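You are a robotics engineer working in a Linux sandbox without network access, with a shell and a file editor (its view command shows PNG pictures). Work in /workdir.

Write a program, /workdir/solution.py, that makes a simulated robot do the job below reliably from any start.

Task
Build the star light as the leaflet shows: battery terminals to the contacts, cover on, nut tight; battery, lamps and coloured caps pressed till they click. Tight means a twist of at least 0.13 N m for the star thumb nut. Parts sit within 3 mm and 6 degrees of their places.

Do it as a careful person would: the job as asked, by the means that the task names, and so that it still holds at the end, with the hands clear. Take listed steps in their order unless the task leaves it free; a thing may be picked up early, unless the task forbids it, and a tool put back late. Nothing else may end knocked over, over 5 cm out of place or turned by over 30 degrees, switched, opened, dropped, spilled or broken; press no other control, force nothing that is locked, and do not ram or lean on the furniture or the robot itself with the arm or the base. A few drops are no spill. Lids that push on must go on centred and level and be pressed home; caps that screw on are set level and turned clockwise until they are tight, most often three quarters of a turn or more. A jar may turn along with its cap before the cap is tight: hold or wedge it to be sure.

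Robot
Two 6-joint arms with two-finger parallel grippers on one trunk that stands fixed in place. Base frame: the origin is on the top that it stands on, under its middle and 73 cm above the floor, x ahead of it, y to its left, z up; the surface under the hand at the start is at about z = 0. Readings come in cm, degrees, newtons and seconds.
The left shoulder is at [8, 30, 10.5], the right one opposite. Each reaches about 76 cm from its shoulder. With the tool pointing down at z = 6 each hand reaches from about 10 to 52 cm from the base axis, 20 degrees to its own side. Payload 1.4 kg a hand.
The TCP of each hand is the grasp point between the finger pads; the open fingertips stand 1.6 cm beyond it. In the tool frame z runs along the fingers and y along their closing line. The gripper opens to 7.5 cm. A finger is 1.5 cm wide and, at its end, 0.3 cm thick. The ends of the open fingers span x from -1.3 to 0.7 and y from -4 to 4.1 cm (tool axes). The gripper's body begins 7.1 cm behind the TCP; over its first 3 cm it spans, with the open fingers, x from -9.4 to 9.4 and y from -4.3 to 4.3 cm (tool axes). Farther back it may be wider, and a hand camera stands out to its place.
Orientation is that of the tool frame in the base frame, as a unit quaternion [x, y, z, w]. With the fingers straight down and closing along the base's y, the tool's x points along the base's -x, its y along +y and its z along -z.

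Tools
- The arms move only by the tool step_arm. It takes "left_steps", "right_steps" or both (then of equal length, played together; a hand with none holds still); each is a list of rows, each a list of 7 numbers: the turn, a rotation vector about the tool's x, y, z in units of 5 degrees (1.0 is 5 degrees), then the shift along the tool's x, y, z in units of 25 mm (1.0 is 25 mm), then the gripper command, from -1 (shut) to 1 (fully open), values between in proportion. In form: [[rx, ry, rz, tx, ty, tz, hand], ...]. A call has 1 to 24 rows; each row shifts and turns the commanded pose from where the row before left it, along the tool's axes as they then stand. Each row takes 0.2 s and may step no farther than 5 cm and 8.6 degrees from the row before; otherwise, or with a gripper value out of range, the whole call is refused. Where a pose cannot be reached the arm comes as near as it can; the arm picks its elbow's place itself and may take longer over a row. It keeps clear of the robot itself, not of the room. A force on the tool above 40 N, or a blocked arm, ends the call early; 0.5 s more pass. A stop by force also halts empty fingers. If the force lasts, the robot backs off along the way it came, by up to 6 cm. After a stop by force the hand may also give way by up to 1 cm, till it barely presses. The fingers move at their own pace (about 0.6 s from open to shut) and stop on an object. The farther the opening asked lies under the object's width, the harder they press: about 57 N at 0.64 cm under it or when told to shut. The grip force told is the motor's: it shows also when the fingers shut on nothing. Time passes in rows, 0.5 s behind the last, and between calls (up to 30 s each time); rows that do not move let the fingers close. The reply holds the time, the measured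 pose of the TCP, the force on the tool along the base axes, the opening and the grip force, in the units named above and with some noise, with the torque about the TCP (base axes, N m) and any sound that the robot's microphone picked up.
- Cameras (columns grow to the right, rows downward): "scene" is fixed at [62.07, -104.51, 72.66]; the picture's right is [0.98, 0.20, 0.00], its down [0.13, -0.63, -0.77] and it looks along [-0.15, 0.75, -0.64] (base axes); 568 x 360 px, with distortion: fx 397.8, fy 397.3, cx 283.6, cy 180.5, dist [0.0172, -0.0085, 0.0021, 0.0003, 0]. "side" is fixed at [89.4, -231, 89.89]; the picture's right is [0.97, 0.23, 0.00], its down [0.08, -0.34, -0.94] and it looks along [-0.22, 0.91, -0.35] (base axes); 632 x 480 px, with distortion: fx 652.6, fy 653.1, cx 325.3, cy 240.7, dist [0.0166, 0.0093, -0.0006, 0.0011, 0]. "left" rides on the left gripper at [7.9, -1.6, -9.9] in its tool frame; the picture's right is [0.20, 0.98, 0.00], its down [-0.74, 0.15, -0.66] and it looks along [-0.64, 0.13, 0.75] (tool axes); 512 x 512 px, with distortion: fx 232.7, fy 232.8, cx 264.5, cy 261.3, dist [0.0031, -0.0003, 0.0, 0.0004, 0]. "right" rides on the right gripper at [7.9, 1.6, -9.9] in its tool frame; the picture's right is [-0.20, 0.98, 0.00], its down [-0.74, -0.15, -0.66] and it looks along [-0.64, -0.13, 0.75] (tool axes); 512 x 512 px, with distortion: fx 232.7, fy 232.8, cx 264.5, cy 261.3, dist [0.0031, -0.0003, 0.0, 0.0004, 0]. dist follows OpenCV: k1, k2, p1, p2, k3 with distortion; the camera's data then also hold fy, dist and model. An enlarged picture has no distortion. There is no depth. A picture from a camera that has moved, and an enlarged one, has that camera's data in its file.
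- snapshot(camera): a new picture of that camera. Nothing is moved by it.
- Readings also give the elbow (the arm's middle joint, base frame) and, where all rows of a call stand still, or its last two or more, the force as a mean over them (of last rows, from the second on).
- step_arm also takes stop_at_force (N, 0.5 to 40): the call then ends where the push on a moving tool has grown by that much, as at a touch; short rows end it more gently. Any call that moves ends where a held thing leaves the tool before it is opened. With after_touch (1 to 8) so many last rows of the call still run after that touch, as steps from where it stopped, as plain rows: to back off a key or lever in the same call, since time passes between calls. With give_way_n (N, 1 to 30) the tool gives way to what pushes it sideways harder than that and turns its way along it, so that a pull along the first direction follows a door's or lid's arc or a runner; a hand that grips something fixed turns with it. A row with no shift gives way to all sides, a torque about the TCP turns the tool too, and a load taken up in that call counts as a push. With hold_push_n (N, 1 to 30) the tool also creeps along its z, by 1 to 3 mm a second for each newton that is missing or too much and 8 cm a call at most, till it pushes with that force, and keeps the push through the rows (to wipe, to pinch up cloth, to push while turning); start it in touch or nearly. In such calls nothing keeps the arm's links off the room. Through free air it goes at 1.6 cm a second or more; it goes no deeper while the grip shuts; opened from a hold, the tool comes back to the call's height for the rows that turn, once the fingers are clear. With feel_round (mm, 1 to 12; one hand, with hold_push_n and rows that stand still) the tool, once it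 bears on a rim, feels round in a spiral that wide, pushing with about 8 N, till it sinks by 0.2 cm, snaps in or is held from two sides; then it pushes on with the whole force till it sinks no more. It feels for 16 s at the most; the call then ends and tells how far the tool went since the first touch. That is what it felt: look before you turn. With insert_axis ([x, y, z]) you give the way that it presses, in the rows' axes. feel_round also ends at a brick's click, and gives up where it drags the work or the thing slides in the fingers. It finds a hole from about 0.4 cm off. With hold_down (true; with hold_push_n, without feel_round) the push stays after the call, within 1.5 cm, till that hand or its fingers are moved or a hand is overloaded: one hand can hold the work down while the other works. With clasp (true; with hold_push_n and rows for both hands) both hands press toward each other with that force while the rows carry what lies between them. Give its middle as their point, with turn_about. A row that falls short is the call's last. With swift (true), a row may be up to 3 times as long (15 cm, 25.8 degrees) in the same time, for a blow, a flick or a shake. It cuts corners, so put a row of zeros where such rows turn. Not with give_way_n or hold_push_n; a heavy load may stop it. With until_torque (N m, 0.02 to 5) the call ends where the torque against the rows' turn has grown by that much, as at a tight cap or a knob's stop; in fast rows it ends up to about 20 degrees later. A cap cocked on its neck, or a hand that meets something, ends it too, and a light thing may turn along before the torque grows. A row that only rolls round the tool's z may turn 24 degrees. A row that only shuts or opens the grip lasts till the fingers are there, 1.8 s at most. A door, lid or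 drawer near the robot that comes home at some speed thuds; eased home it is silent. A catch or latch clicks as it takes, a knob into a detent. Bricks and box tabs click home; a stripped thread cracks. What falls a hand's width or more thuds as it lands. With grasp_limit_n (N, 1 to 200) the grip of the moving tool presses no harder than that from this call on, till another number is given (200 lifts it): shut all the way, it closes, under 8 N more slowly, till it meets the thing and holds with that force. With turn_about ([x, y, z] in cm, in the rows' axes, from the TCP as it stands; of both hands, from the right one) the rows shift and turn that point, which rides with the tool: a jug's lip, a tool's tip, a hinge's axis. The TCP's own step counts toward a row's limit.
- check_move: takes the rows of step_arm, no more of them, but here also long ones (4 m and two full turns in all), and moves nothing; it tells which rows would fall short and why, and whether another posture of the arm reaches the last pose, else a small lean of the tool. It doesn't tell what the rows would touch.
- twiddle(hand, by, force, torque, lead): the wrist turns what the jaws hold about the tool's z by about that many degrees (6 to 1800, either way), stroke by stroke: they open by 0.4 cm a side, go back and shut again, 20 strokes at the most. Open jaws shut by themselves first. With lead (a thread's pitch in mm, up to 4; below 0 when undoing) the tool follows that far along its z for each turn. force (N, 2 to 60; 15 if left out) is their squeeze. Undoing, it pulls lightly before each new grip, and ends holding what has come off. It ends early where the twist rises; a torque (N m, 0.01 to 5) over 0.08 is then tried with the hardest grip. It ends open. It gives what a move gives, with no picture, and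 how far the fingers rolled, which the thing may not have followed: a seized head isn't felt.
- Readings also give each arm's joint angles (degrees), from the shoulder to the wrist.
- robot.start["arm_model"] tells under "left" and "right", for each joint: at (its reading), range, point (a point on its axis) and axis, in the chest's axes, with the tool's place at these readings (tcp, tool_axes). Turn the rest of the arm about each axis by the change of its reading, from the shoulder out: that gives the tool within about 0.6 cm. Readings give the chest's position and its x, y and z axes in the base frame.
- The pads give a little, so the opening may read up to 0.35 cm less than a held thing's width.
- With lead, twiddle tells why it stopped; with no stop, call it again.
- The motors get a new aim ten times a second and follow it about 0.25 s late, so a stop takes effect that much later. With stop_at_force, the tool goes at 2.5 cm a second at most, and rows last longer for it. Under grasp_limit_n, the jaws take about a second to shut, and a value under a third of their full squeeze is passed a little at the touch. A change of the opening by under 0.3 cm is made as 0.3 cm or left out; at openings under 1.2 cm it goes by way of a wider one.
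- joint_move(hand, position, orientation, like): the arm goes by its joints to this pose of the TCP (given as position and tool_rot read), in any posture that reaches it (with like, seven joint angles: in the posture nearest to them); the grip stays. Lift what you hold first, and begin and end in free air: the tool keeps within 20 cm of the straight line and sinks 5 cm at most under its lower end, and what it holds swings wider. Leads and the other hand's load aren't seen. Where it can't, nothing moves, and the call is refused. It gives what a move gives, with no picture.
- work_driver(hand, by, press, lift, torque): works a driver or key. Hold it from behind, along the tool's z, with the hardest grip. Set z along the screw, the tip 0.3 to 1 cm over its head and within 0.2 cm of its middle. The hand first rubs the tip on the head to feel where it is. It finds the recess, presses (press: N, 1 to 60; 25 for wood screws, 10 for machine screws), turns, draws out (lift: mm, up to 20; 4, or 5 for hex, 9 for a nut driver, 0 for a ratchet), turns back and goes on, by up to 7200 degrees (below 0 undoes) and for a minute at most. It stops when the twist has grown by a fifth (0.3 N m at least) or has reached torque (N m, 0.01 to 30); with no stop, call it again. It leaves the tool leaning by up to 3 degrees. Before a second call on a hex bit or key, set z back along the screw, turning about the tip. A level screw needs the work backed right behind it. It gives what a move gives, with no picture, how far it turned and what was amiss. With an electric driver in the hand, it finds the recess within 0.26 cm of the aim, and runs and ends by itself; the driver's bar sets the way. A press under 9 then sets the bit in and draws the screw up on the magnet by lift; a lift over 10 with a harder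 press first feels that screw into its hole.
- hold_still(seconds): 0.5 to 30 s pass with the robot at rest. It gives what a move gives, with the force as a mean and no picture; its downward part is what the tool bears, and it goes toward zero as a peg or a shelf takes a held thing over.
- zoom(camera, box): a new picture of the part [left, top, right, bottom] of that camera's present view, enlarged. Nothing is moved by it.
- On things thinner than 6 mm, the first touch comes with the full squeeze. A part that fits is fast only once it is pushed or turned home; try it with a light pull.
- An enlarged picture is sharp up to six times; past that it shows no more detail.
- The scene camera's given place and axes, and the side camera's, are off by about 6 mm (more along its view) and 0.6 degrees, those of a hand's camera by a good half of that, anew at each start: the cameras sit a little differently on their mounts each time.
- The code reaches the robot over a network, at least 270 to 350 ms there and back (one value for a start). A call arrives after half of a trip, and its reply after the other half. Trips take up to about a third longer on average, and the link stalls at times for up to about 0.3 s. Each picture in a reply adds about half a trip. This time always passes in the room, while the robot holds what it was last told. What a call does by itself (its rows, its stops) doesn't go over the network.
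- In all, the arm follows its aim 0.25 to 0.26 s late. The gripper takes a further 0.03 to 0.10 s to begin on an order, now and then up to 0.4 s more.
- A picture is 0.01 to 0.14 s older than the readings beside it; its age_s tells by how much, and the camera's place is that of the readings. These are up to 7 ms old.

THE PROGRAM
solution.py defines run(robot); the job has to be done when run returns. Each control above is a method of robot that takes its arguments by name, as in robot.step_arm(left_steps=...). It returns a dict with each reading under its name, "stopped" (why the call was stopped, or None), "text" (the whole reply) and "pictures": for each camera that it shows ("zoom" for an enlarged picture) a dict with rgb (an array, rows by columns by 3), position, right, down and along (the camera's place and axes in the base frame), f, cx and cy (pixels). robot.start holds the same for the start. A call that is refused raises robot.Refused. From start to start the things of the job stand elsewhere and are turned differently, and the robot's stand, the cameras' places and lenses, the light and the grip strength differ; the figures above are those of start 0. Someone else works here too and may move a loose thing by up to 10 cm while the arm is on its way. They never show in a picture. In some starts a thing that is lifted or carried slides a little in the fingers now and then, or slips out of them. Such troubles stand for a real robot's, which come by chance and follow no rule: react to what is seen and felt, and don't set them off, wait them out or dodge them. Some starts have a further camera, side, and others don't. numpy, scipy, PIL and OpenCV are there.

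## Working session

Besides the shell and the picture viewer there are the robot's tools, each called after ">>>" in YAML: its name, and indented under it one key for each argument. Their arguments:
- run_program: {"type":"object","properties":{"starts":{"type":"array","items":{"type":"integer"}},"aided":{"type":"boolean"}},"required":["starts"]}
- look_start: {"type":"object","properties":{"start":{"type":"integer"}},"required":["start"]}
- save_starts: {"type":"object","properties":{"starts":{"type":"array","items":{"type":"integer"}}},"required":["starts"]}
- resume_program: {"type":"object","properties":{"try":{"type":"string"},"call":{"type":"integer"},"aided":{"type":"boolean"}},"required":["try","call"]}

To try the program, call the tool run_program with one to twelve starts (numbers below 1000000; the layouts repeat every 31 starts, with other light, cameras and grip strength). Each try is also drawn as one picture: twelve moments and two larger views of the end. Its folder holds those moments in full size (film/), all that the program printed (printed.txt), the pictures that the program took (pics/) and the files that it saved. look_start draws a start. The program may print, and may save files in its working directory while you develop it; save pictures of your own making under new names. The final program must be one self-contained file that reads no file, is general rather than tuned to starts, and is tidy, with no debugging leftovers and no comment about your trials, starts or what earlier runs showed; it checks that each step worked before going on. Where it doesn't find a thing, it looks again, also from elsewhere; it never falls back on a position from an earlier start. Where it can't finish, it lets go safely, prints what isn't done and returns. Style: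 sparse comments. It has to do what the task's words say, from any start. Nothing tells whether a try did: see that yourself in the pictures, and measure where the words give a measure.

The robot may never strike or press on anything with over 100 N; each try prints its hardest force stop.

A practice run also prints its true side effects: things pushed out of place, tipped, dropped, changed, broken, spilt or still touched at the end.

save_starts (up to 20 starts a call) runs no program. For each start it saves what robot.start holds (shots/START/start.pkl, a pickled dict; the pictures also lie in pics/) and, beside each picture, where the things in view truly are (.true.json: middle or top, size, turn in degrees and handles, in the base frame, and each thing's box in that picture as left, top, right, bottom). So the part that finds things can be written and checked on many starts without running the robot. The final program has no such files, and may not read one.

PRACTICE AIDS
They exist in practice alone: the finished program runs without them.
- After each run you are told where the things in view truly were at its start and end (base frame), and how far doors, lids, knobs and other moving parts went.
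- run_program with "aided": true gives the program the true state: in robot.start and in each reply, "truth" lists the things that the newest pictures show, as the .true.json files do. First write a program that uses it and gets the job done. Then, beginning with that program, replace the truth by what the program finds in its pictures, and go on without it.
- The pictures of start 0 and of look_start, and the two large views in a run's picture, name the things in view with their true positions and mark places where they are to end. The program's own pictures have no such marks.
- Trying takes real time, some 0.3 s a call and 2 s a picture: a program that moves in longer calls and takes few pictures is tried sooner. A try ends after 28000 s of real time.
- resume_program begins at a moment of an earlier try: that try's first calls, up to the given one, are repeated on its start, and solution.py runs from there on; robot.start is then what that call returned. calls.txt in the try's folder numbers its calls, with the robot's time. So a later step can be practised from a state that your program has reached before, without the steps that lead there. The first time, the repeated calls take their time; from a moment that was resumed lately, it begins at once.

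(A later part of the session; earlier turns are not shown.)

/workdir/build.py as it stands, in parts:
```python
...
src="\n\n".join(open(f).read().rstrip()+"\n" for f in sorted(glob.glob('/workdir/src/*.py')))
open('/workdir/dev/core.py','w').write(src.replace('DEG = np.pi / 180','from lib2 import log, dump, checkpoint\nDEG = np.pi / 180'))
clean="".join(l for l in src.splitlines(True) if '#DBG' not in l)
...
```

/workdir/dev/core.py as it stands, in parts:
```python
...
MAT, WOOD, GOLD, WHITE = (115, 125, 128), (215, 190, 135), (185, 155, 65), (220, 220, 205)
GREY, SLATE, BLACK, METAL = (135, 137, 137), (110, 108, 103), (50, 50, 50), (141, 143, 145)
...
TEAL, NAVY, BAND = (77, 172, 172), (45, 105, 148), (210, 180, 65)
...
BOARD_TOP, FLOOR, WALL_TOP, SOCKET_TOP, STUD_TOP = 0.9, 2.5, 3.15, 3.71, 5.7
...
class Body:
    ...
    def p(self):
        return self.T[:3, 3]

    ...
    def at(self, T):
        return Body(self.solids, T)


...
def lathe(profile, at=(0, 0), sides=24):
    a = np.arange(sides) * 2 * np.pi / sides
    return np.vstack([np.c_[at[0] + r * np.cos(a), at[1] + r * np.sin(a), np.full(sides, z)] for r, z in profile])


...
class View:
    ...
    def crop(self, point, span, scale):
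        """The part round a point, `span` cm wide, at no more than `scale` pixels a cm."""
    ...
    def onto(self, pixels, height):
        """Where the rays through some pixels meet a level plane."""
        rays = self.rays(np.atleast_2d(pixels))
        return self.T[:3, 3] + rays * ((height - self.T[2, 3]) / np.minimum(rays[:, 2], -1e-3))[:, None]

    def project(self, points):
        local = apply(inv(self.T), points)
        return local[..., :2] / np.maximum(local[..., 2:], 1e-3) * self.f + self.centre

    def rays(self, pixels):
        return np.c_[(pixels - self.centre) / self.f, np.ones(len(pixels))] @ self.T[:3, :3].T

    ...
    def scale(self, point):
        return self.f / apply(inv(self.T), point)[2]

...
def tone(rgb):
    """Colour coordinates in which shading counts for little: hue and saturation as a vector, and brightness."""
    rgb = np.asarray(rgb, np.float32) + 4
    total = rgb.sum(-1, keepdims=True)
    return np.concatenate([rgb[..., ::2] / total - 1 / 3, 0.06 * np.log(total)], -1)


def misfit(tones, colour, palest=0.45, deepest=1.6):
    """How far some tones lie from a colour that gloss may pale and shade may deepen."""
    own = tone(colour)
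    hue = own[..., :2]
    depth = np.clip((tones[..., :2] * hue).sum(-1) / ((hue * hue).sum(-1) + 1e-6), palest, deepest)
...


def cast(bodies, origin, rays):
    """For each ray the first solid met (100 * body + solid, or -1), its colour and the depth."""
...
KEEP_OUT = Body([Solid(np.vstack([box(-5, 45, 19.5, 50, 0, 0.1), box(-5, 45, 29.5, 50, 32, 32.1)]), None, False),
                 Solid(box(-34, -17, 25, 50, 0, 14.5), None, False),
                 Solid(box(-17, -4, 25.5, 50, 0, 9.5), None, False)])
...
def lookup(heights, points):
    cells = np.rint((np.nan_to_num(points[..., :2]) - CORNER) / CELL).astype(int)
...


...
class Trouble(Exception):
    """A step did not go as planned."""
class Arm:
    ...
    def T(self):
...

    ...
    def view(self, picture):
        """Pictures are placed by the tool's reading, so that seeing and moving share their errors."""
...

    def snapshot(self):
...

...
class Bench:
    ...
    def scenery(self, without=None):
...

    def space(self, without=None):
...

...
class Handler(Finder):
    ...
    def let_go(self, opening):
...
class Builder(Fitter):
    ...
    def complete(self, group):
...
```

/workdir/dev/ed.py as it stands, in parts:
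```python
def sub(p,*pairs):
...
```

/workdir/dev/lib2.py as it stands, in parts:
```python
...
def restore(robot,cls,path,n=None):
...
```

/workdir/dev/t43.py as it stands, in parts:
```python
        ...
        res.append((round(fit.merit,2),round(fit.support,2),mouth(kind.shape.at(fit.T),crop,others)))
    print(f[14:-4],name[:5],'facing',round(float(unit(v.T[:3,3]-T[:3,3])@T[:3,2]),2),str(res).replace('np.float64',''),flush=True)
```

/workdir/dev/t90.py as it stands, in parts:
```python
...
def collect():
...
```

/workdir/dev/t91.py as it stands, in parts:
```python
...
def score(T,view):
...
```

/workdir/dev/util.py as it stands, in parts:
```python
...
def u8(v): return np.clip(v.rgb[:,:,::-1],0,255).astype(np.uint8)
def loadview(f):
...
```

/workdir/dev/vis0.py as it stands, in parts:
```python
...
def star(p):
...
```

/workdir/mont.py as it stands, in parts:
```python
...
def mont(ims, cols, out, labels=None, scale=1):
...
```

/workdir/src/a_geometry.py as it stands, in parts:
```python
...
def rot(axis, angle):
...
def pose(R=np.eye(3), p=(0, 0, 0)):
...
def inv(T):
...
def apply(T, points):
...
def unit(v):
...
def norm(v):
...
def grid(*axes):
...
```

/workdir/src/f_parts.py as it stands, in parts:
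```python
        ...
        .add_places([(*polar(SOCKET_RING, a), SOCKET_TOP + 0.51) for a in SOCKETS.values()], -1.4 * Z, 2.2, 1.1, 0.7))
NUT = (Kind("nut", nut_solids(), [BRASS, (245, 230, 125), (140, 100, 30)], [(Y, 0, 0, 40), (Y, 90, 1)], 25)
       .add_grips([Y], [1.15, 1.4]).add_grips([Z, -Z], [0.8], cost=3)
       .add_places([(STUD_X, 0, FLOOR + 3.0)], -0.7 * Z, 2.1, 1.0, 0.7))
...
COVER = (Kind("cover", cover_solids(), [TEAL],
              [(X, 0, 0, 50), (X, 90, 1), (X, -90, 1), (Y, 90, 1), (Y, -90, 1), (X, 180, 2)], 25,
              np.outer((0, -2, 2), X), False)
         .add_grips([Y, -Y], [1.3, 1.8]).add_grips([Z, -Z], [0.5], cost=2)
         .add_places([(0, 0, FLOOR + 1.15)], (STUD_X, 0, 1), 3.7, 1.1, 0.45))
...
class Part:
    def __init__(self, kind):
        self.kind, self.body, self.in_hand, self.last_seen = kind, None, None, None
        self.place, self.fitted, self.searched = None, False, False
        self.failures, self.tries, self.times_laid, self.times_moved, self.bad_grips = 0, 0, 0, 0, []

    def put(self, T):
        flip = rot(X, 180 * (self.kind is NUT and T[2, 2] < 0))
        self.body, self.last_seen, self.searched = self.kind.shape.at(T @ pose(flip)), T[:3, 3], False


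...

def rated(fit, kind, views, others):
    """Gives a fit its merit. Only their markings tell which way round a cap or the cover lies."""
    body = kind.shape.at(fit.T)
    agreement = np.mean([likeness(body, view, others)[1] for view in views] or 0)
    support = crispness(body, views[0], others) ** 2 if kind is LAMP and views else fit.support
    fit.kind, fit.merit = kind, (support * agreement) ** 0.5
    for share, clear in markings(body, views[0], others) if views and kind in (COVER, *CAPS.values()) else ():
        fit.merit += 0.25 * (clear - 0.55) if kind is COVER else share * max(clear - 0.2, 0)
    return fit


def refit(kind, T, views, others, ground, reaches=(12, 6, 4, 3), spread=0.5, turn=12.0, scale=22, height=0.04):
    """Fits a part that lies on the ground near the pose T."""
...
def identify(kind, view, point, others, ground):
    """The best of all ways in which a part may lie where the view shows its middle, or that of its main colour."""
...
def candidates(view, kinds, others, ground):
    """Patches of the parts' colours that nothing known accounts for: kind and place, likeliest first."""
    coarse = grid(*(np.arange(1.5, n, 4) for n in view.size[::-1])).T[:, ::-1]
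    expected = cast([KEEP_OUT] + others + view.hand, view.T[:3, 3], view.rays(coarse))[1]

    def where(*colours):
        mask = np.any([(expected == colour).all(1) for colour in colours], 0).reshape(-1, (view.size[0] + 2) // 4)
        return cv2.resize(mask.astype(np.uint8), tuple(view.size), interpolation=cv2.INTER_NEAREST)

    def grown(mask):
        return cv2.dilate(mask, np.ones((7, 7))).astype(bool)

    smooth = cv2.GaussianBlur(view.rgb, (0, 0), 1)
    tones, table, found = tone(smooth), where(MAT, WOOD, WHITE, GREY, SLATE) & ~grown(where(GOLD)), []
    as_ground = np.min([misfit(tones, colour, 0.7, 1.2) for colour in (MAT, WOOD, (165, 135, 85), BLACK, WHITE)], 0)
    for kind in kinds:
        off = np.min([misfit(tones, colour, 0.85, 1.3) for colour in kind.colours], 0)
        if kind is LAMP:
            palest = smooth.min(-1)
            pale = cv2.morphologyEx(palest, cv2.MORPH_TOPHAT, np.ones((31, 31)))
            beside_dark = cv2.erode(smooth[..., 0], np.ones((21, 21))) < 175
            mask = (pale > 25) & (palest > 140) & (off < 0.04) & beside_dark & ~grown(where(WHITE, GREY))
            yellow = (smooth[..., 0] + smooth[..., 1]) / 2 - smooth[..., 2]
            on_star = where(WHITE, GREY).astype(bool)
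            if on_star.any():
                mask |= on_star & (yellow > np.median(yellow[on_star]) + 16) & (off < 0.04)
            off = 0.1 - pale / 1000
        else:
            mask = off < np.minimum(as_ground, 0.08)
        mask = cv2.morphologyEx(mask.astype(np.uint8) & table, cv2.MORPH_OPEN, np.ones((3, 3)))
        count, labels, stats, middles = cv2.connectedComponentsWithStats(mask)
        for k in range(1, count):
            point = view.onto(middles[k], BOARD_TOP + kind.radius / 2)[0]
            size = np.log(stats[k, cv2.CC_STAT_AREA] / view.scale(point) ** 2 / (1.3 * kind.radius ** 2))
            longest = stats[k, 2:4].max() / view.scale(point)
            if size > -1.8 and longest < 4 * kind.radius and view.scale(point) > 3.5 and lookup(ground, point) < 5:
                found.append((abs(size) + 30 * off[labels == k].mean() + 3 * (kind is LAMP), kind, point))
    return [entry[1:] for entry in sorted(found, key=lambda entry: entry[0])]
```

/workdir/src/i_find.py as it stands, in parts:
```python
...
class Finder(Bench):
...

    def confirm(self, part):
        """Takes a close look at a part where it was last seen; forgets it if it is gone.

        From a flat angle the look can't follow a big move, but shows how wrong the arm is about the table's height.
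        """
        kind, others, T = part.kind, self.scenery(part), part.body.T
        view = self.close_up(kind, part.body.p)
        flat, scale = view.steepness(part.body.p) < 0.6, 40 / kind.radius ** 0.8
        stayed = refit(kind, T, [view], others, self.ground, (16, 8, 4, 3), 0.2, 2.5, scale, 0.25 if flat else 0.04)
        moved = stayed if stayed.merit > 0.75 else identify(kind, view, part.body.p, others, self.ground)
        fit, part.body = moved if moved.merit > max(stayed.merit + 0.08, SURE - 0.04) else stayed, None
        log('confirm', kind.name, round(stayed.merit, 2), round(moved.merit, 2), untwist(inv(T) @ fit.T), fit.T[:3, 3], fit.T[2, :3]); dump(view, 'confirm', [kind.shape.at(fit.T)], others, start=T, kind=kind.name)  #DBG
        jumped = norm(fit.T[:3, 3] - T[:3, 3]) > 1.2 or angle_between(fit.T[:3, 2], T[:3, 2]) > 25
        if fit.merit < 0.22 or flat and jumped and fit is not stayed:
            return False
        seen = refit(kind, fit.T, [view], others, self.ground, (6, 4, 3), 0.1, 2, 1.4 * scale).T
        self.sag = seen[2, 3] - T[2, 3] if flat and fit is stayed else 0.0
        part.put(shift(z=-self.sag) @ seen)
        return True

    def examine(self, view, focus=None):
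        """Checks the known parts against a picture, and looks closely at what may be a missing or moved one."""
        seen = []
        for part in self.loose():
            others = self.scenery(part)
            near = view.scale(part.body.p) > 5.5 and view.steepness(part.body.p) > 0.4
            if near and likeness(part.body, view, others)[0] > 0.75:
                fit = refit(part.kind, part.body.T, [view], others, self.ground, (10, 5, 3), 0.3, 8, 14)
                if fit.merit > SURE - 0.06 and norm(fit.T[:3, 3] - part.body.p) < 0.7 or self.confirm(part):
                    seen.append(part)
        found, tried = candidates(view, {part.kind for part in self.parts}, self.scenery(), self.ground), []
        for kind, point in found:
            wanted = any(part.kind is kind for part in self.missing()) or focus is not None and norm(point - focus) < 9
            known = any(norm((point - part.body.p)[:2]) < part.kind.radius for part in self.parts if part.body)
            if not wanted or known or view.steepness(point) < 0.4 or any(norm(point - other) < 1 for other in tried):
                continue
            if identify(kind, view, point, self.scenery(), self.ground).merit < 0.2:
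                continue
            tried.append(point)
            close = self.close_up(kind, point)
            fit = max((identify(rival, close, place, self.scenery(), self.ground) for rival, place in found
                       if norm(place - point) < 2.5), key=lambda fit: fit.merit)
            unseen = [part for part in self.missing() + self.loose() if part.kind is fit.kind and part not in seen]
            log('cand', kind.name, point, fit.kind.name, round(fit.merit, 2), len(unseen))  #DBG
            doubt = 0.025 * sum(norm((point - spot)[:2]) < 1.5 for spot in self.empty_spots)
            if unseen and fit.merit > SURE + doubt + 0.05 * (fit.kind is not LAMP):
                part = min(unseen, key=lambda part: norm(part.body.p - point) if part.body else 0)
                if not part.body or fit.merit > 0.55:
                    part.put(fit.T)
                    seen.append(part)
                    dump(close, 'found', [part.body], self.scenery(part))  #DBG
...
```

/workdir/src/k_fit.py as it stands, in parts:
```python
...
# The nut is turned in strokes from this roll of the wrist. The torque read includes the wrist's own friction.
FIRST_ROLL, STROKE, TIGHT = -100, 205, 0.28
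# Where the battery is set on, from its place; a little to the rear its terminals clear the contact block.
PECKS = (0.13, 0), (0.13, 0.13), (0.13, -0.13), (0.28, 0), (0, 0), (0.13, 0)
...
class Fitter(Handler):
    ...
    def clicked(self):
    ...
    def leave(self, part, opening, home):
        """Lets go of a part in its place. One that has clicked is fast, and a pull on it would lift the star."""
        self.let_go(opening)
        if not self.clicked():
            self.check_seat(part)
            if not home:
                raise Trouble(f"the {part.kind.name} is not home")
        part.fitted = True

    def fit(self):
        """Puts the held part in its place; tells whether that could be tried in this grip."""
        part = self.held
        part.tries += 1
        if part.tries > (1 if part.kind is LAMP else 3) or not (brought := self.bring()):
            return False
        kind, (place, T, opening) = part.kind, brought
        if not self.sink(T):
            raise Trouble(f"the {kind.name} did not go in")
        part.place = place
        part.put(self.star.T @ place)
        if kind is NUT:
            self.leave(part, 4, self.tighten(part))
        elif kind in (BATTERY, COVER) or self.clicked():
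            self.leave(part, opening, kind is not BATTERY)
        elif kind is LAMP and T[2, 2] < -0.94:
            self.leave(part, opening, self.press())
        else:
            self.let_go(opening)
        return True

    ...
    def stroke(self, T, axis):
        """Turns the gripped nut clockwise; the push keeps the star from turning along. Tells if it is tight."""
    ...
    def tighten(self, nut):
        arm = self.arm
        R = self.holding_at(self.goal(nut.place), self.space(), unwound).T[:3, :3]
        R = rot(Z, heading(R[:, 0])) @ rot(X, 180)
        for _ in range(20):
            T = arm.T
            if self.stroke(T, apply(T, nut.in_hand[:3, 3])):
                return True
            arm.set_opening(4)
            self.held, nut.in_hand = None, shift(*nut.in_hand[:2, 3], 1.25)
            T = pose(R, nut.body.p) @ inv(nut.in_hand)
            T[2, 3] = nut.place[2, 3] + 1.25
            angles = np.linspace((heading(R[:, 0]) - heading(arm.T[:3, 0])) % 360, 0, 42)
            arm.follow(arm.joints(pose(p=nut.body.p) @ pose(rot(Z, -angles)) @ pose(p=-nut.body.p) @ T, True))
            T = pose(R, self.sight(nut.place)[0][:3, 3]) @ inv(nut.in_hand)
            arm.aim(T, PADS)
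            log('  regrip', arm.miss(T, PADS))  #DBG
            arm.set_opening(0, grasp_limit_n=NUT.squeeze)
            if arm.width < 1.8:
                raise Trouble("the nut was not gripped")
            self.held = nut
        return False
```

```bash
cd /workdir && cp -r src keep/src_c0 && cat dev/ed.py && python3 - <<'E'
import sys; sys.path.insert(0,'/workdir/dev')
from ed import *
sub('f_parts.py',
'''[(Y, 0, 0, 40), (Y, 90, 1)], 25)''','''[(Y, 0, 0, 40), (Y, 90, 1, 14)], 25)''',
'''        flip = rot(X, 180 * (self.kind is NUT and T[2, 2] < 0))
        self.body, self.last_seen, self.searched = self.kind.shape.at(T @ pose(flip)), T[:3, 3], False
''','''        self.body, self.last_seen, self.searched = self.kind.shape.at(T), T[:3, 3], False
''',
'''        self.failures, self.tries, self.times_laid, self.times_moved, self.bad_grips = 0, 0, 0, 0, []
''','''        self.failures = self.tries = self.strokes = self.times_laid = self.times_moved = 0
        self.bad_grips = []
''',
'''def rated(fit, kind, views, others):
    """Gives a fit its merit. Only their markings tell which way round a cap or the cover lies."""
''','''def right_way_round(T, view):
    """The nut's pose, reversed if need be: its underside has a countersink, a bright crescent beyond the hole."""
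    eye = unit(apply(inv(T), view.T[:3, 3]))
    if not 0.25 < abs(eye[2]) < 0.95 or view.scale(T[:3, 3]) < 20:
        return T
    face, arc = np.sign(eye[2]) * Z, rot(Z, np.arange(-80, 81, 10)) @ unit(-eye * (1, 1, 0))
    middles, light = grid(*[np.linspace(-0.2, 0.2, 21)] * 2, [0]).T[:, None], np.log(8 + view.rgb[..., :2].mean(-1))
    bore, ring, flat = (cv2.remap(light, np.float32(view.project(apply(T, middles + radius * arc + height * face))),
                                  None, cv2.INTER_LINEAR, borderMode=cv2.BORDER_REPLICATE)
                        for radius, height in ((0.275, 0.45), (0.32, 0.655), (0.46, 0.7)))
    countersunk = np.clip(ring - np.maximum(bore, flat), -0.1, 0.4).mean(1).max() > 0.1
    return T if countersunk == (eye[2] < 0) else T @ pose(rot(X, 180))


def rated(fit, kind, views, others):
    """Gives a fit its merit. Only their markings tell which way round a cap, the cover or the nut lies."""
    if kind is NUT and views:
        fit.T = right_way_round(fit.T, views[0])
''',
'''    tones, table, found = tone(smooth), where(MAT, WOOD, WHITE, GREY, SLATE) & ~grown(where(GOLD)), []
    as_ground = np.min([misfit(tones, colour, 0.7, 1.2) for colour in (MAT, WOOD, (165, 135, 85), BLACK, WHITE)], 0)
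''','''    tones, table, found = tone(smooth), where(MAT, WOOD, WHITE, GREY, SLATE, TEAL) & ~grown(where(GOLD)), []
    as_ground = np.min([misfit(tones, colour, 0.7, 1.2) for colour in (MAT, WOOD, (165, 135, 85), BLACK, WHITE)], 0)
    as_ground = np.where(grown(where(TEAL)), np.minimum(as_ground, misfit(tones, TEAL, 0.7, 1.4)), as_ground)
''',
'''            point = view.onto(middles[k], BOARD_TOP + kind.radius / 2)[0]
''','''            _, behind, depth = cast(others, eye, ray := view.rays(middles[k:k + 1]))
            level = eye[2] + ray[0, 2] * depth[0] if (behind == TEAL).all() else BOARD_TOP
            point = view.onto(middles[k], level + kind.radius / 2)[0]
''',
'''    coarse = grid(*(np.arange(1.5, n, 4) for n in view.size[::-1])).T[:, ::-1]
    expected = cast([KEEP_OUT] + others + view.hand, view.T[:3, 3], view.rays(coarse))[1]
''','''    eye, coarse = view.T[:3, 3], grid(*(np.arange(1.5, n, 4) for n in view.size[::-1])).T[:, ::-1]
    expected = cast([KEEP_OUT] + others + view.hand, eye, view.rays(coarse))[1]
''',
'lookup(ground, point) < 5:','lookup(ground, point) < 6:')
sub('i_find.py',
'''    def confirm(self, part):''','''    def support(self, point, part=None):
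        """The heights that a part with its middle at this point rests on: the ground's, or another part's."""
        heights = self.space(part).heights
        return heights if lookup(self.ground, point) < lookup(heights, point) < point[2] else self.ground

    def recognise(self, kind, view, point):
        return identify(kind, view, point, self.scenery(), self.support(point))

    def confirm(self, part):''',
'''        kind, others, T = part.kind, self.scenery(part), part.body.T
''','''        kind, others, T, ground = part.kind, self.scenery(part), part.body.T, self.support(part.body.p, part)
''',
'[view], others, self.ground, (16, 8, 4, 3)','[view], others, ground, (16, 8, 4, 3)',
'part.body.p, others, self.ground)','part.body.p, others, ground)',
'[view], others, self.ground, (6, 4, 3)','[view], others, ground, (6, 4, 3)',
'''                fit = refit(part.kind, part.body.T, [view], others, self.ground, (10, 5, 3), 0.3, 8, 14)
''','''                ground = self.support(part.body.p, part)
                fit = refit(part.kind, part.body.T, [view], others, ground, (10, 5, 3), 0.3, 8, 14)
''',
'''            known = any(norm((point - part.body.p)[:2]) < part.kind.radius for part in self.parts if part.body)
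''','''            known = any(norm((point - part.body.p)[:2]) < part.kind.radius
                        for part in self.parts if part.body and (part.kind is not COVER or kind is COVER))
''',
'if identify(kind, view, point, self.scenery(), self.ground).merit < 0.2:','if self.recognise(kind, view, point).merit < 0.2:',
'''            fit = max((identify(rival, close, place, self.scenery(), self.ground) for rival, place in found
                       if norm(place - point) < 2.5), key=lambda fit: fit.merit)
''','''            fit = max((self.recognise(rival, close, place) for rival, place in found if norm(place - point) < 2.5),
                      key=lambda fit: fit.merit)
''')
sub('k_fit.py',
'''FIRST_ROLL, STROKE, TIGHT = -100, 205, 0.28
''','''# Its thread is about ten strokes long; upside down, it slides over the thread and jams much sooner.
FIRST_ROLL, STROKE, TIGHT, FEWEST_STROKES = -100, 205, 0.28, 6
''',
'''        """Lets go of a part in its place. One that has clicked is fast, and a pull on it would lift the star."""
        self.let_go(opening)
        if not self.clicked():
''','''        """Lets go of a part in its place. One that has clicked or is tight is fast: a pull would lift the star."""
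        self.let_go(opening)
        if not (self.clicked() or home and part.kind is NUT):
''',
'''        part.place = place
        part.put(self.star.T @ place)
''','''        part.place, part.strokes = place, 0
        part.put(self.star.T @ place)
''',
'''            T = arm.T
            if self.stroke(T, apply(T, nut.in_hand[:3, 3])):
                return True
''','''            nut.strokes += 1
            if self.stroke(arm.T, apply(arm.T, nut.in_hand[:3, 3])):
                if nut.strokes < FEWEST_STROKES:
                    nut.place, nut.body, nut.in_hand = None, None, nut.in_hand @ pose(rot(X, 180))
                    raise Trouble("the nut did not take the thread")
                return True
''')
E
python3 build.py; cat dev/fake.py | head -50; grep -n "def grid" -A4 src/a_geometry.py; grep -n "def apply" -A8 src/a_geometry.py
```

```text
def sub(p,*pairs):
    p='/workdir/src/'+p;s=open(p).read()
    for a,b in zip(pairs[::2],pairs[1::2]):
        assert a in s,(p,a)
        s=s.replace(a,b)
    open(p,'w').write(s)
def cut(p,a,b,new):
    p='/workdir/src/'+p;s=open(p).read();i=s.index(a);j=s.index(b,i) if b else len(s)
    open(p,'w').write(s[:i]+new+s[j:])
from util import *
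class FakeRobot:
    def __init__(s,n): s.start=pickle.load(open(f'/workdir/shots/{n}/start.pkl','rb'))
LAY=pickle.load(open('/workdir/dev/layouts.pkl','rb'))
def fake_bench(n,seed=0,cls=None):
    b=(cls or Bench)(FakeRobot(n));K=b.arm.kit=true_kit(f'start{n}');b.lay_ground();rng=np.random.default_rng(seed);b.parts=[]
    for t in LAY[n]:
        k=kind_of(t['name']);p=apply(inv(K),np.array(t['centre']));part=Part(k);yaw=t['yaw']+45
        if k.is_round: R=rot(Z,yaw+rng.choice([90,-90]))@rot(Y,t['tilt'])
        else: R=rot(Z,yaw)
        if t['tilt'] not in (0,90):
            d=terrain(b.ground,p[:2],k.radius+.3)[1]
            if d is not None: R=rot(Z,heading(d)+180*(t['tilt']<90))@rot(Y,t['tilt']) if k.is_round else rot(np.cross(Z,d),t['tilt'])@R
        part.body=k.shape.at(pose(R,p));b.parts.append(part)
    return b
91:def grid(*axes):
92-    return np.array(list(itertools.product(*axes)), float).T
93-
94-
95-# -------------------------------------------------------------- kinematics
47:def apply(T, points):
48-    points = np.asarray(points, float)
49-    if points.ndim == 1:
50-        return T[..., :3, :3] @ points + T[..., :3, 3]
51-    return points @ np.swapaxes(T[..., :3, :3], -1, -2) + T[..., None, :3, 3]
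52-
53-
54-def twist(x):
55-    return pose(rot(x[3:6], 1.0), x[:3])
```

```bash
cd /workdir && cat dev/wrap_begin.py; cat > dev/res.py <<'E'
from exp import *
import core
def tr(b,*names):
    r=b.robot.snapshot(camera='right');t=r.get('truth')
    if isinstance(t,dict): t=sum((v for v in t.values() if isinstance(v,list)),[])
    print([(x['name'][-7:],x['centre'],x['yaw'],x['tilt']) for x in t or [] if any(n in x['name'] for n in names)])
def go(robot,run,cp,kinds,prep=None):
    b=restore(robot,Builder,f'/workdir/runs/{run}/cp{cp}.pkl')
    if prep: prep(b)
    try:
        for k in kinds: b.complete([p for p in b.parts if p.kind is k])
    except Trouble as t: print('stopped',t)
    tr(b,'nut','battery');return b
E
for r in 057_start704 057_start711; do ls runs/$r | grep ^cp | tr '\n' ' '; grep "DROP\|CHECKP\|TROUB" runs/$r/log.txt | grep -v "TROUBLE stopped" | tail -14 | cut -c1-80; done
cat > solution.py <<'E'
import sys; sys.path.insert(0,'/workdir/dev')
from res import *
def run(robot): go(robot,'055_start639',123,[NUT])
E
```

```text
import sys; sys.path.insert(0,'/workdir/dev')
from exp import *
def run(robot):
    b=begin(robot,Builder)
    print('kit',b.arm.kit[:2,3].round(1),'first',b.calibration.first[:2,3].round(1),'missing',[p.kind.name for p in b.missing()])
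    print([(p.kind.name[:3],*map(float,apply(pose(rot(Z,-45),b.arm.kit[:3,3]),p.body.p).round(0)[:2])) for p in b.parts if p.body and p.kind is LAMP])
cp100.pkl cp111.pkl cp118.pkl cp151.pkl cp68.pkl cp90.pkl [68 232s] CHECKPOINT surveyed
[73 252s] TROUBLE the battery has moved
[90 293s] CHECKPOINT []
[100 307s] CHECKPOINT []
[111 379s] CHECKPOINT []
[112 384s] DROP battery 5 11
[118 390s] CHECKPOINT []
[133 468s] DROP battery 3 7
[151 496s] CHECKPOINT []
[211 614s] TROUBLE the battery was not found
[262 715s] TROUBLE the battery was not found
[313 816s] TROUBLE the battery was not found
[365 922s] TROUBLE the battery was not found
[416 1023s] TROUBLE the battery was not found
cp104.pkl cp114.pkl cp123.pkl cp136.pkl cp145.pkl cp155.pkl cp194.pkl cp205.pkl cp215.pkl cp226.pkl cp250.pkl cp42.pkl cp57.pkl cp69.pkl cp78.pkl cp88.pkl [170 496s] TROUBLE the cover did not go in
[194 523s] CHECKPOINT ['cover']
[205 544s] CHECKPOINT ['cover']
[206 548s] DROP nut 7 10
[215 555s] CHECKPOINT ['cover']
[226 586s] CHECKPOINT ['cover']
[227 591s] DROP nut 6 8
[250 630s] CHECKPOINT ['cover']
[301 728s] TROUBLE the nut was not found
[352 822s] TROUBLE the nut was not found
[402 911s] TROUBLE the nut was not found
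[453 1001s] TROUBLE the nut was not found
[505 1097s] TROUBLE the nut was not found
[556 1191s] TROUBLE the nut was not found
```

>>> resume_program:
  try: "055_start639"
  call: 123
  aided: true

```text
start 639: the program ran to its end; ended at 1080 s after 324 calls; force stops 0; side effects: none; picture: runs/059_start639/film.png
truly, at the start (base frame, cm): star battery cover middle [27.4, -0.3, 2.1], turned 95.0 degrees; block battery middle [15.9, -6.7, 1.8], turned 80.0 degrees; star thumb nut middle [10.2, -0.5, 1.1], turned 45.0 degrees; push-in lamp middle [25.7, 8.5, 1.7], turned -23.0 degrees; red lamp cap middle [60.7, -43.0, 2.8], turned 28.0 degrees; push-in lamp middle [34.6, 11.9, 1.7], turned -49.0 degrees; green lamp cap middle [60.1, -28.7, 2.8], turned -79.0 degrees; push-in lamp middle [12.6, -17.5, 0.8], turned -151.0 degrees; yellow lamp cap middle [56.6, -52.1, 2.8], turned -64.0 degrees; push-in lamp middle [16.4, 3.2, 1.7], turned -142.0 degrees; blue lamp cap middle [74.4, -36.9, 2.3], turned 3.0 degrees; push-in lamp middle [19.5, 7.9, 1.1], turned 127.0 degrees; pink lamp cap middle [50.7, -39.9, 2.8], turned 61.0 degrees; kraft party bag middle [45.8, 22.6, 5.9]; star light case middle [43.6, -17.2, 3.3], turned -45.0 degrees; star light kit board middle [43.3, -17.5, 1.1], turned -45.0 degrees
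truly, at the end (base frame, cm): star battery cover middle [42.4, -18.3, 3.7], turned -45.0 degrees; block battery middle [41.9, -17.7, 3.4], turned -45.0 degrees; star thumb nut middle [20.0, -9.9, 1.6], turned 117.0 degrees; push-in lamp middle [25.7, 8.5, 1.7], turned -23.0 degrees; red lamp cap middle [60.7, -42.9, 2.8], turned 28.0 degrees; push-in lamp middle [34.6, 11.9, 1.7], turned -49.0 degrees; green lamp cap middle [60.1, -28.7, 2.8], turned -79.0 degrees; push-in lamp middle [12.6, -17.5, 0.8], turned -151.0 degrees; yellow lamp cap middle [56.6, -52.1, 2.8], turned -64.0 degrees; push-in lamp middle [16.4, 3.2, 1.7], turned -142.0 degrees; blue lamp cap middle [74.4, -36.9, 2.3], turned 3.0 degrees; push-in lamp middle [19.6, 8.0, 1.0], turned 101.0 degrees; pink lamp cap middle [50.7, -39.9, 2.8], turned 61.0 degrees; star light case middle [43.6, -17.2, 3.3], turned -45.0 degrees; star light kit board middle [43.3, -17.5, 1.1], turned -45.0 degrees; favour box middle [10.5, 58.1, 3.3], turned 50.0 degrees
stopped the nut could not be brought to its place
[('y cover', [42.4, -18.3, 3.7], -45.0, 0), ('battery', [41.9, -17.7, 3.4], -45.0, 0), ('umb nut', [20.0, -9.9, 1.6], 117.0, 180)]
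```

```bash
cd /workdir && grep -v "lower\|CHECKP\|fingers\| dip \|at grip\|confirm lamp" runs/059_start639/log.txt | sed 's/np.float64//g; s/  */ /g' | cut -c1-190 | head -40
```

```text
[123 265s] CHOOSE nut [1.11]
[129 269s] confirm nut 0.77 0.77 [ -0.36 -0.05 -0. -179.98 0.05 0.23] [-22.35 -9.92 1.61] [-0. -0. -1.]
[129 269s] plan nut 40.3 open 3.96 width 2.36 False tool z [-0.01 0. -1. ] y [-0.5 -0.87 0. ] [-0.36 0.12 0.01 -0.04 -0.37 0.04]
[135 292s] closed 2.31 2.36 22.3 [ 0.05 -0. -0.01]
[136 294s] set down nut 60.0 [-22. -10. 1.62] [-0.01 -0. -1. ] [-0. -0. -1.] [-0.01 -0. -1. ]
[141 309s] CHOOSE nut [43.26]
[146 313s] confirm nut 0.76 0.76 [-0.04 0.1 0. 0.06 -0.05 0.19] [-22.09 -10.07 1.61] [-0.01 -0. -1. ]
[146 313s] plan nut 43.2 open 3.96 width 2.36 False tool z [-0.01 0.01 -1. ] y [-0.65 -0.76 -0. ] [-0.02 0.12 0. 0.04 -0.23 0.29]
[153 333s] closed 2.31 2.36 22.6 [ 0.03 -0.05 -0.17]
[154 335s] set down nut 60.0 [-22. -10. 1.61] [-0.01 -0. -1. ] [-0. -0. -1.] [-0.01 -0. -1. ]
[159 349s] CHOOSE nut [46.25]
[160 353s] shove nut -14.9 (array([0.71, 0.71, 0. ]), array([-0., 0., -1.]), array([-0.79, -0.61, -0. ]))
[163 366s] confirm nut 0.79 0.79 [ -0.27 -0.02 -0. -179.91 -0.44 0.06] [-22.22 -9.84 1.62] [-0.01 0. 1. ]
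[163 366s] shove nut -14.9 (array([-1., 0., 0.]), array([-0., 0., -1.]), array([-0.99, 0.12, 0. ]))
[168 387s] shoved [-4.42 -0.24 -0. ] [ 1. -3.7 4.8]
[172 393s] survey [ 48.92 -8.17 104.7 68.69 88.51 42.91] ['nut']
[174 393s] cand nut [-26.06 -9.52 1.59] nut 0.78 1
[174 393s] CHOOSE nut [0.91]
[179 403s] confirm nut 0.66 0.63 [ -0.11 0.11 0. 179.92 -0.22 0.07] [-26.25 -9.61 1.62] [-0. 0. -1.]
[179 403s] plan nut 46.2 open 3.96 width 2.36 False tool z [ 0. -0. -1.] y [-0.44 0.9 -0. ] [ 0.08 0.16 -0.01 0.22 -0.09 -0.2 ]
[185 421s] closed 2.29 2.36 22.6 [ 0.06 -0.08 -0.14]
[186 423s] set down nut 60.0 [-22. -10. 1.61] [ 0.01 -0. -1. ] [-0. 0. -1.] [ 0.01 -0. -1. ]
[191 439s] CHOOSE nut [49.05]
[192 442s] shove nut -14.9 (array([0.87, 0.5 , 0. ]), array([-0., 0., -1.]), array([-0.92, -0.39, -0. ]))
[195 456s] confirm nut 0.79 0.79 [ 0.11 -0.03 0. -179.92 -1.44 -0.24] [-21.89 -9.97 1.61] [0.01 0. 1. ]
[195 456s] shove nut -14.8 (array([-1., 0., 0.]), array([-0., 0., -1.]), array([-0.99, 0.13, 0. ]))
[200 476s] shoved [-4.19 -0.06 -0.12] [ 0.8 -3.4 3.1]
[204 481s] survey [ 48.92 -8.17 104.7 68.69 88.51 42.91] ['nut']
[207 481s] cand nut [-25.49 -9.5 1.59] nut 0.77 1
[207 481s] CHOOSE nut [0.92]
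[211 496s] confirm nut 0.58 0.57 [ -0.15 0.14 0. 179.89 -0.18 0.02] [-25.71 -9.59 1.62] [ 0. 0.01 -1. ]
[211 496s] plan nut 49.3 open 3.96 width 2.36 False tool z [ 0. -0.01 -1. ] y [-0.51 0.86 -0.01] [ 0.08 0.21 -0.01 0.11 0.08 1.19]
[216 510s] closed 2.18 2.36 20.4 [-0.07 0.05 -0.16]
[217 512s] set down nut 60.0 [-22. -10. 1.61] [ 0. -0. -1.] [ 0. -0. -1.] [ 0. -0. -1.]
[222 527s] CHOOSE nut [52.05]
[223 531s] shove nut -14.9 (array([0.87, 0.5 , 0. ]), array([-0., 0., -1.]), array([-0.92, -0.39, -0. ]))
[226 545s] confirm nut 0.79 0.79 [ 0.05 -0.1 -0. -179.94 -0.5 -0.13] [-21.94 -9.91 1.61] [-0. 0. 1.]
[226 545s] shove nut -14.9 (array([-1., 0., 0.]), array([-0., 0., -1.]), array([-0.99, 0.13, 0. ]))
[231 565s] shoved [-4.44 -0.04 0.04] [-0.2 -5.2 1.6]
[235 571s] survey [ 48.92 -8.17 104.7 68.69 88.51 42.91] ['nut']
```

```bash
cd /workdir && python3 - <<'E'
import sys;sys.path.insert(0,'dev')
from util import *
from t91 import score
ims=[];names=[]
for f in sorted(glob.glob('runs/059_start639/d*_confirm.pkl')+glob.glob('runs/059_start639/d*_found.pkl'))[:22]:
    v=loadview(f);T=v.d['bodies'][0]
    if v.d.get('kind','nut')!='nut': continue
    print(f[-17:],np.round(score(T,v)[:3],2),T[2,2].round(1))
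    c=v.crop(T[:3,3],3.6,200);ims.append(cv2.resize(u8(c),(240,240),interpolation=cv2.INTER_CUBIC));names.append(f.split('/')[-1][1:8])
mont(ims[:10],5,'/workdir/m.png',names,1)
E
```

```text
d0129_confirm.pkl [ 0.3   0.9  65.56] -1.0
d0146_confirm.pkl [ 0.28  0.91 67.33] -1.0
d0163_confirm.pkl [ 0.03  0.89 66.55] 1.0
9/d0174_found.pkl [ 0.    0.95 67.27] 1.0
d0179_confirm.pkl [ 0.36  0.92 67.58] -1.0
d0195_confirm.pkl [ 0.01  0.89 67.05] 1.0
9/d0207_found.pkl [ 0.01  0.95 67.36] 1.0
d0211_confirm.pkl [ 0.34  0.92 67.62] -1.0
d0226_confirm.pkl [ 0.01  0.89 66.89] 1.0
9/d0237_found.pkl [ 0.    0.94 67.47] 1.0
d0242_confirm.pkl [ 0.33  0.91 66.89] -1.0
d0257_confirm.pkl [ 0.01  0.89 67.9 ] 1.0
```

View /workdir/m.png

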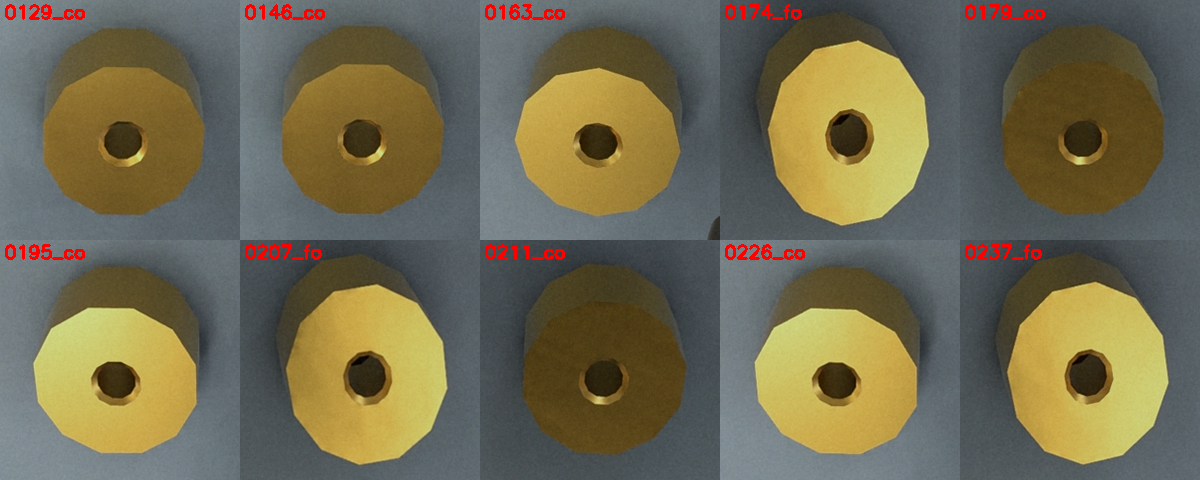

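```bash
cd /workdir && cat > dev/t92.py <<'E'
from util import *
from multiprocessing import Pool
from t90 import collect
def label(f):
    run,n=f.split('/')[-2],int(f.split('/')[-1][1:5])
    if run.endswith('639'): return 1
    if run=='057_start708': return int(n>116)
    if run=='057_start707': return int(n>250)
    if run=='057_start715': return int(n in(126,131,148))
    return 0
def score(T,view):
    eye=unit(apply(inv(T),view.T[:3,3]))
    face,circle=np.sign(eye[2])*Z,rot(Z,np.arange(-85,275,10))@unit(-eye*(1,1,0))
    middles,light=grid(*[np.linspace(-0.2,0.2,21)]*2,[0]).T[:,None],np.log(8+view.rgb[...,:2].mean(-1))
    bore,ring,flat=(cv2.remap(light,np.float32(view.project(apply(T,middles+r*circle+h*face))),None,cv2.INTER_LINEAR,borderMode=cv2.BORDER_REPLICATE) for r,h in ((0.275,0.45),(0.325,0.68),(0.46,0.7)))
    return np.clip(ring-np.maximum(bore,flat),-0.1,0.4)[:,:18].mean(1).max(),np.clip(flat-ring,-0.1,0.4).mean(1).min(),abs(eye[2])
def one(f):
    v=loadview(f);T=v.d['bodies'][0]
    return f,label(f),score(T,v.crop(T[:3,3],7,43)),score(T,v.crop(T[:3,3],7,31))
if __name__=='__main__':
    with Pool(4) as p: R=p.map(one,collect())
    for f,l,s,s2 in R:
        if l or max(s[:2])>0.04: print(l,f[14:-4],np.round(s,2),np.round(s2[:2],2))
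E
cd dev; python3 t92.py
```

```text
0 043_start119/d0050_found [ 0.17 -0.03  0.96] [ 0.18 -0.02]
0 046_start223/d0054_confirm [0.   0.04 0.47] [0.   0.05]
0 046_start228/d0134_confirm [0.04 0.07 0.97] [0.03 0.07]
0 054_start233/d0026_found [ 0.06 -0.01  0.89] [ 0.06 -0.01]
0 054_start502/d0046_found [ 0.13 -0.04  0.99] [ 0.13 -0.04]
1 055_start639/d0027_found [ 0.16 -0.01  0.45] [ 0.16 -0.  ]
1 055_start639/d0111_confirm [ 0.14 -0.03  0.4 ] [ 0.14 -0.03]
1 055_start639/d0129_confirm [ 0.25 -0.04  0.9 ] [ 0.25 -0.03]
1 055_start639/d0141_hand [ 0.17 -0.1   0.83] [ 0.16 -0.1 ]
1 055_start639/d0170_sits [ 0.33 -0.04  0.89] [ 0.33 -0.04]
1 057_start707/d0259_found [0.01 0.02 0.9 ] [0.02 0.02]
1 057_start707/d0263_confirm [ 0.31 -0.05  0.88] [ 0.31 -0.04]
1 057_start707/d0274_hand [ 0.24 -0.1   0.8 ] [ 0.24 -0.1 ]
1 057_start707/d0308_sits [ 0.36 -0.04  0.9 ] [ 0.36 -0.04]
1 057_start708/d0122_found [0.08 0.01 0.93] [0.07 0.01]
1 057_start708/d0126_confirm [ 0.27 -0.03  0.89] [ 0.27 -0.02]
1 057_start708/d0141_found [0.09 0.01 0.89] [0.09 0.01]
1 057_start708/d0145_confirm [ 0.31 -0.04  0.89] [ 0.3  -0.03]
1 057_start708/d0158_hand [ 0.15 -0.07  0.82] [ 0.15 -0.07]
1 057_start708/d0194_sits [ 0.33 -0.04  0.89] [ 0.33 -0.04]
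1 057_start715/d0126_found [ 0.23 -0.02  0.54] [ 0.22 -0.01]
1 057_start715/d0131_confirm [ 0.23 -0.03  0.45] [ 0.23 -0.02]
1 057_start715/d0148_confirm [ 0.29 -0.04  0.44] [ 0.29 -0.03]
1 058_start639/d0175_sits [ 0.34 -0.05  0.9 ] [ 0.34 -0.05]
1 059_start639/d0129_confirm [ 0.28 -0.04  0.9 ] [ 0.27 -0.04]
1 059_start639/d0146_confirm [ 0.26 -0.04  0.91] [ 0.26 -0.04]
1 059_start639/d0163_confirm [0.03 0.03 0.89] [0.03 0.03]
1 059_start639/d0174_found [-0.    0.06  0.95] [-0.    0.06]
1 059_start639/d0179_confirm [ 0.36 -0.06  0.92] [ 0.36 -0.05]
1 059_start639/d0195_confirm [0.01 0.05 0.89] [0.01 0.06]
1 059_start639/d0207_found [0.   0.06 0.95] [0.   0.06]
1 059_start639/d0211_confirm [ 0.33 -0.07  0.92] [ 0.32 -0.07]
1 059_start639/d0226_confirm [0.01 0.05 0.89] [0.   0.05]
1 059_start639/d0237_found [0.   0.07 0.94] [-0.    0.07]
1 059_start639/d0242_confirm [ 0.32 -0.06  0.91] [ 0.32 -0.05]
1 059_start639/d0257_confirm [0.01 0.05 0.89] [0.01 0.05]
1 059_start639/d0269_found [0.   0.06 0.92] [0.   0.06]
1 059_start639/d0274_confirm [ 0.33 -0.06  0.91] [ 0.33 -0.06]
1 059_start639/d0291_confirm [ 0.33 -0.07  0.91] [ 0.32 -0.07]
1 059_start639/d0306_confirm [ 0.34 -0.06  0.91] [ 0.34 -0.06]
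1 059_start639/d0322_confirm [ 0.34 -0.08  0.91] [ 0.34 -0.08]
1 059_start639/d0338_confirm [ 0.33 -0.06  0.91] [ 0.33 -0.06]
1 059_start639/d0356_confirm [ 0.34 -0.06  0.91] [ 0.35 -0.06]
1 059_start639/d0371_confirm [ 0.35 -0.07  0.91] [ 0.35 -0.06]
1 059_start639/d0387_confirm [ 0.34 -0.08  0.91] [ 0.34 -0.08]
1 059_start639/d0403_confirm [ 0.35 -0.06  0.91] [ 0.34 -0.06]
1 059_start639/d0418_confirm [ 0.35 -0.06  0.91] [ 0.35 -0.06]
1 059_start639/d0435_confirm [ 0.37 -0.07  0.91] [ 0.37 -0.07]
```

```bash
cd /workdir && cat > dev/t93.py <<'E'
from util import *
from multiprocessing import Pool
from t90 import collect
from t92 import label
def score(T,view,r0,d,c):
    eye=unit(apply(inv(T),view.T[:3,3]))
    middles=grid(*[np.linspace(-0.2,0.2,27)]*2,[0.7*np.sign(eye[2])]).T[:,None];light=np.log(8+view.rgb[...,:2].mean(-1));circle=lathe([(1,0)])
    rings=[cv2.remap(light,np.float32(view.project(apply(T,middles+r*circle))),None,cv2.INTER_LINEAR,borderMode=cv2.BORDER_REPLICATE) for r in r0+d*np.array([-1.5,-.5,.5,1.5])]
    a,b,e=np.abs(np.diff(rings,axis=0))
    return np.clip((b-np.maximum(a,e))/c,0,1).mean(1).max()
P=[(r,d,c) for r in (0.345,0.355,0.365) for d in (0.035,0.05) for c in (0.02,0.05)]
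def one(f):
    v=loadview(f);T=v.d['bodies'][0];c=v.crop(T[:3,3],7,43)
    return f,label(f),abs(unit(apply(inv(T),v.T[:3,3]))[2]),[score(T,x,*p) for x in (v,c) for p in P]
if __name__=='__main__':
    with Pool(4) as p: R=p.map(one,collect())
    S=np.array([r[3] for r in R]);l=np.array([r[1] for r in R])==1;st=np.array([r[2] for r in R])>0.6
    for k,p in enumerate(P+P): print(k>=len(P),p,'plain',np.percentile(S[~l,k],[50,95,99,100]).round(2),'sunk',np.percentile(S[l&st,k],[0,10,50]).round(2),'side',S[l&~st,k].round(2))
E
cd dev; python3 t93.py
```

```text
False (0.345, 0.035, 0.02) plain [0.39 0.52 0.55 0.58] sunk [0.54 0.61 0.7 ] side [0.53 0.77 0.66 0.6  0.62]
False (0.345, 0.035, 0.05) plain [0.32 0.4  0.42 0.44] sunk [0.53 0.58 0.66] side [0.44 0.74 0.49 0.54 0.59]
False (0.345, 0.05, 0.02) plain [0.43 0.55 0.59 0.62] sunk [0.62 0.66 0.74] side [0.64 0.83 0.79 0.81 0.71]
False (0.345, 0.05, 0.05) plain [0.36 0.44 0.48 0.49] sunk [0.61 0.64 0.72] side [0.6  0.8  0.74 0.76 0.66]
False (0.355, 0.035, 0.02) plain [0.38 0.52 0.57 0.6 ] sunk [0.59 0.64 0.78] side [0.56 0.83 0.72 0.73 0.73]
False (0.355, 0.035, 0.05) plain [0.3  0.39 0.42 0.5 ] sunk [0.59 0.63 0.76] side [0.5  0.8  0.64 0.68 0.66]
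False (0.355, 0.05, 0.02) plain [0.42 0.54 0.57 0.62] sunk [0.61 0.64 0.75] side [0.7  0.88 0.78 0.82 0.83]
False (0.355, 0.05, 0.05) plain [0.34 0.43 0.48 0.54] sunk [0.58 0.62 0.71] side [0.62 0.87 0.72 0.76 0.83]
False (0.365, 0.035, 0.02) plain [0.38 0.51 0.53 0.62] sunk [0.55 0.71 0.84] side [0.56 0.58 0.6  0.75 0.67]
False (0.365, 0.035, 0.05) plain [0.29 0.37 0.41 0.44] sunk [0.52 0.71 0.8 ] side [0.49 0.55 0.56 0.69 0.66]
False (0.365, 0.05, 0.02) plain [0.41 0.55 0.59 0.62] sunk [0.58 0.62 0.71] side [0.62 0.78 0.71 0.82 0.76]
False (0.365, 0.05, 0.05) plain [0.33 0.44 0.48 0.49] sunk [0.54 0.62 0.71] side [0.57 0.74 0.67 0.78 0.74]
True (0.345, 0.035, 0.02) plain [0.36 0.47 0.49 0.51] sunk [0.54 0.57 0.67] side [0.52 0.71 0.58 0.6  0.59]
True (0.345, 0.035, 0.05) plain [0.3  0.36 0.38 0.4 ] sunk [0.49 0.54 0.64] side [0.4  0.61 0.43 0.47 0.53]
True (0.345, 0.05, 0.02) plain [0.41 0.52 0.55 0.57] sunk [0.62 0.66 0.73] side [0.62 0.83 0.8  0.73 0.79]
True (0.345, 0.05, 0.05) plain [0.35 0.43 0.45 0.48] sunk [0.61 0.63 0.7 ] side [0.58 0.78 0.74 0.68 0.74]
True (0.355, 0.035, 0.02) plain [0.34 0.48 0.51 0.58] sunk [0.6  0.63 0.74] side [0.55 0.66 0.66 0.73 0.7 ]
True (0.355, 0.035, 0.05) plain [0.28 0.35 0.39 0.43] sunk [0.58 0.61 0.71] side [0.47 0.55 0.51 0.66 0.6 ]
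True (0.355, 0.05, 0.02) plain [0.4  0.51 0.54 0.57] sunk [0.61 0.65 0.72] side [0.65 0.82 0.75 0.86 0.79]
True (0.355, 0.05, 0.05) plain [0.33 0.4  0.44 0.45] sunk [0.59 0.61 0.71] side [0.57 0.79 0.71 0.74 0.76]
True (0.365, 0.035, 0.02) plain [0.33 0.46 0.51 0.54] sunk [0.6  0.7  0.77] side [0.54 0.49 0.55 0.69 0.57]
True (0.365, 0.035, 0.05) plain [0.27 0.33 0.36 0.42] sunk [0.53 0.67 0.74] side [0.43 0.43 0.45 0.57 0.49]
True (0.365, 0.05, 0.02) plain [0.39 0.51 0.54 0.55] sunk [0.58 0.6  0.75] side [0.62 0.7  0.67 0.77 0.73]
True (0.365, 0.05, 0.05) plain [0.32 0.39 0.43 0.46] sunk [0.56 0.59 0.7 ] side [0.54 0.62 0.6  0.73 0.68]
```

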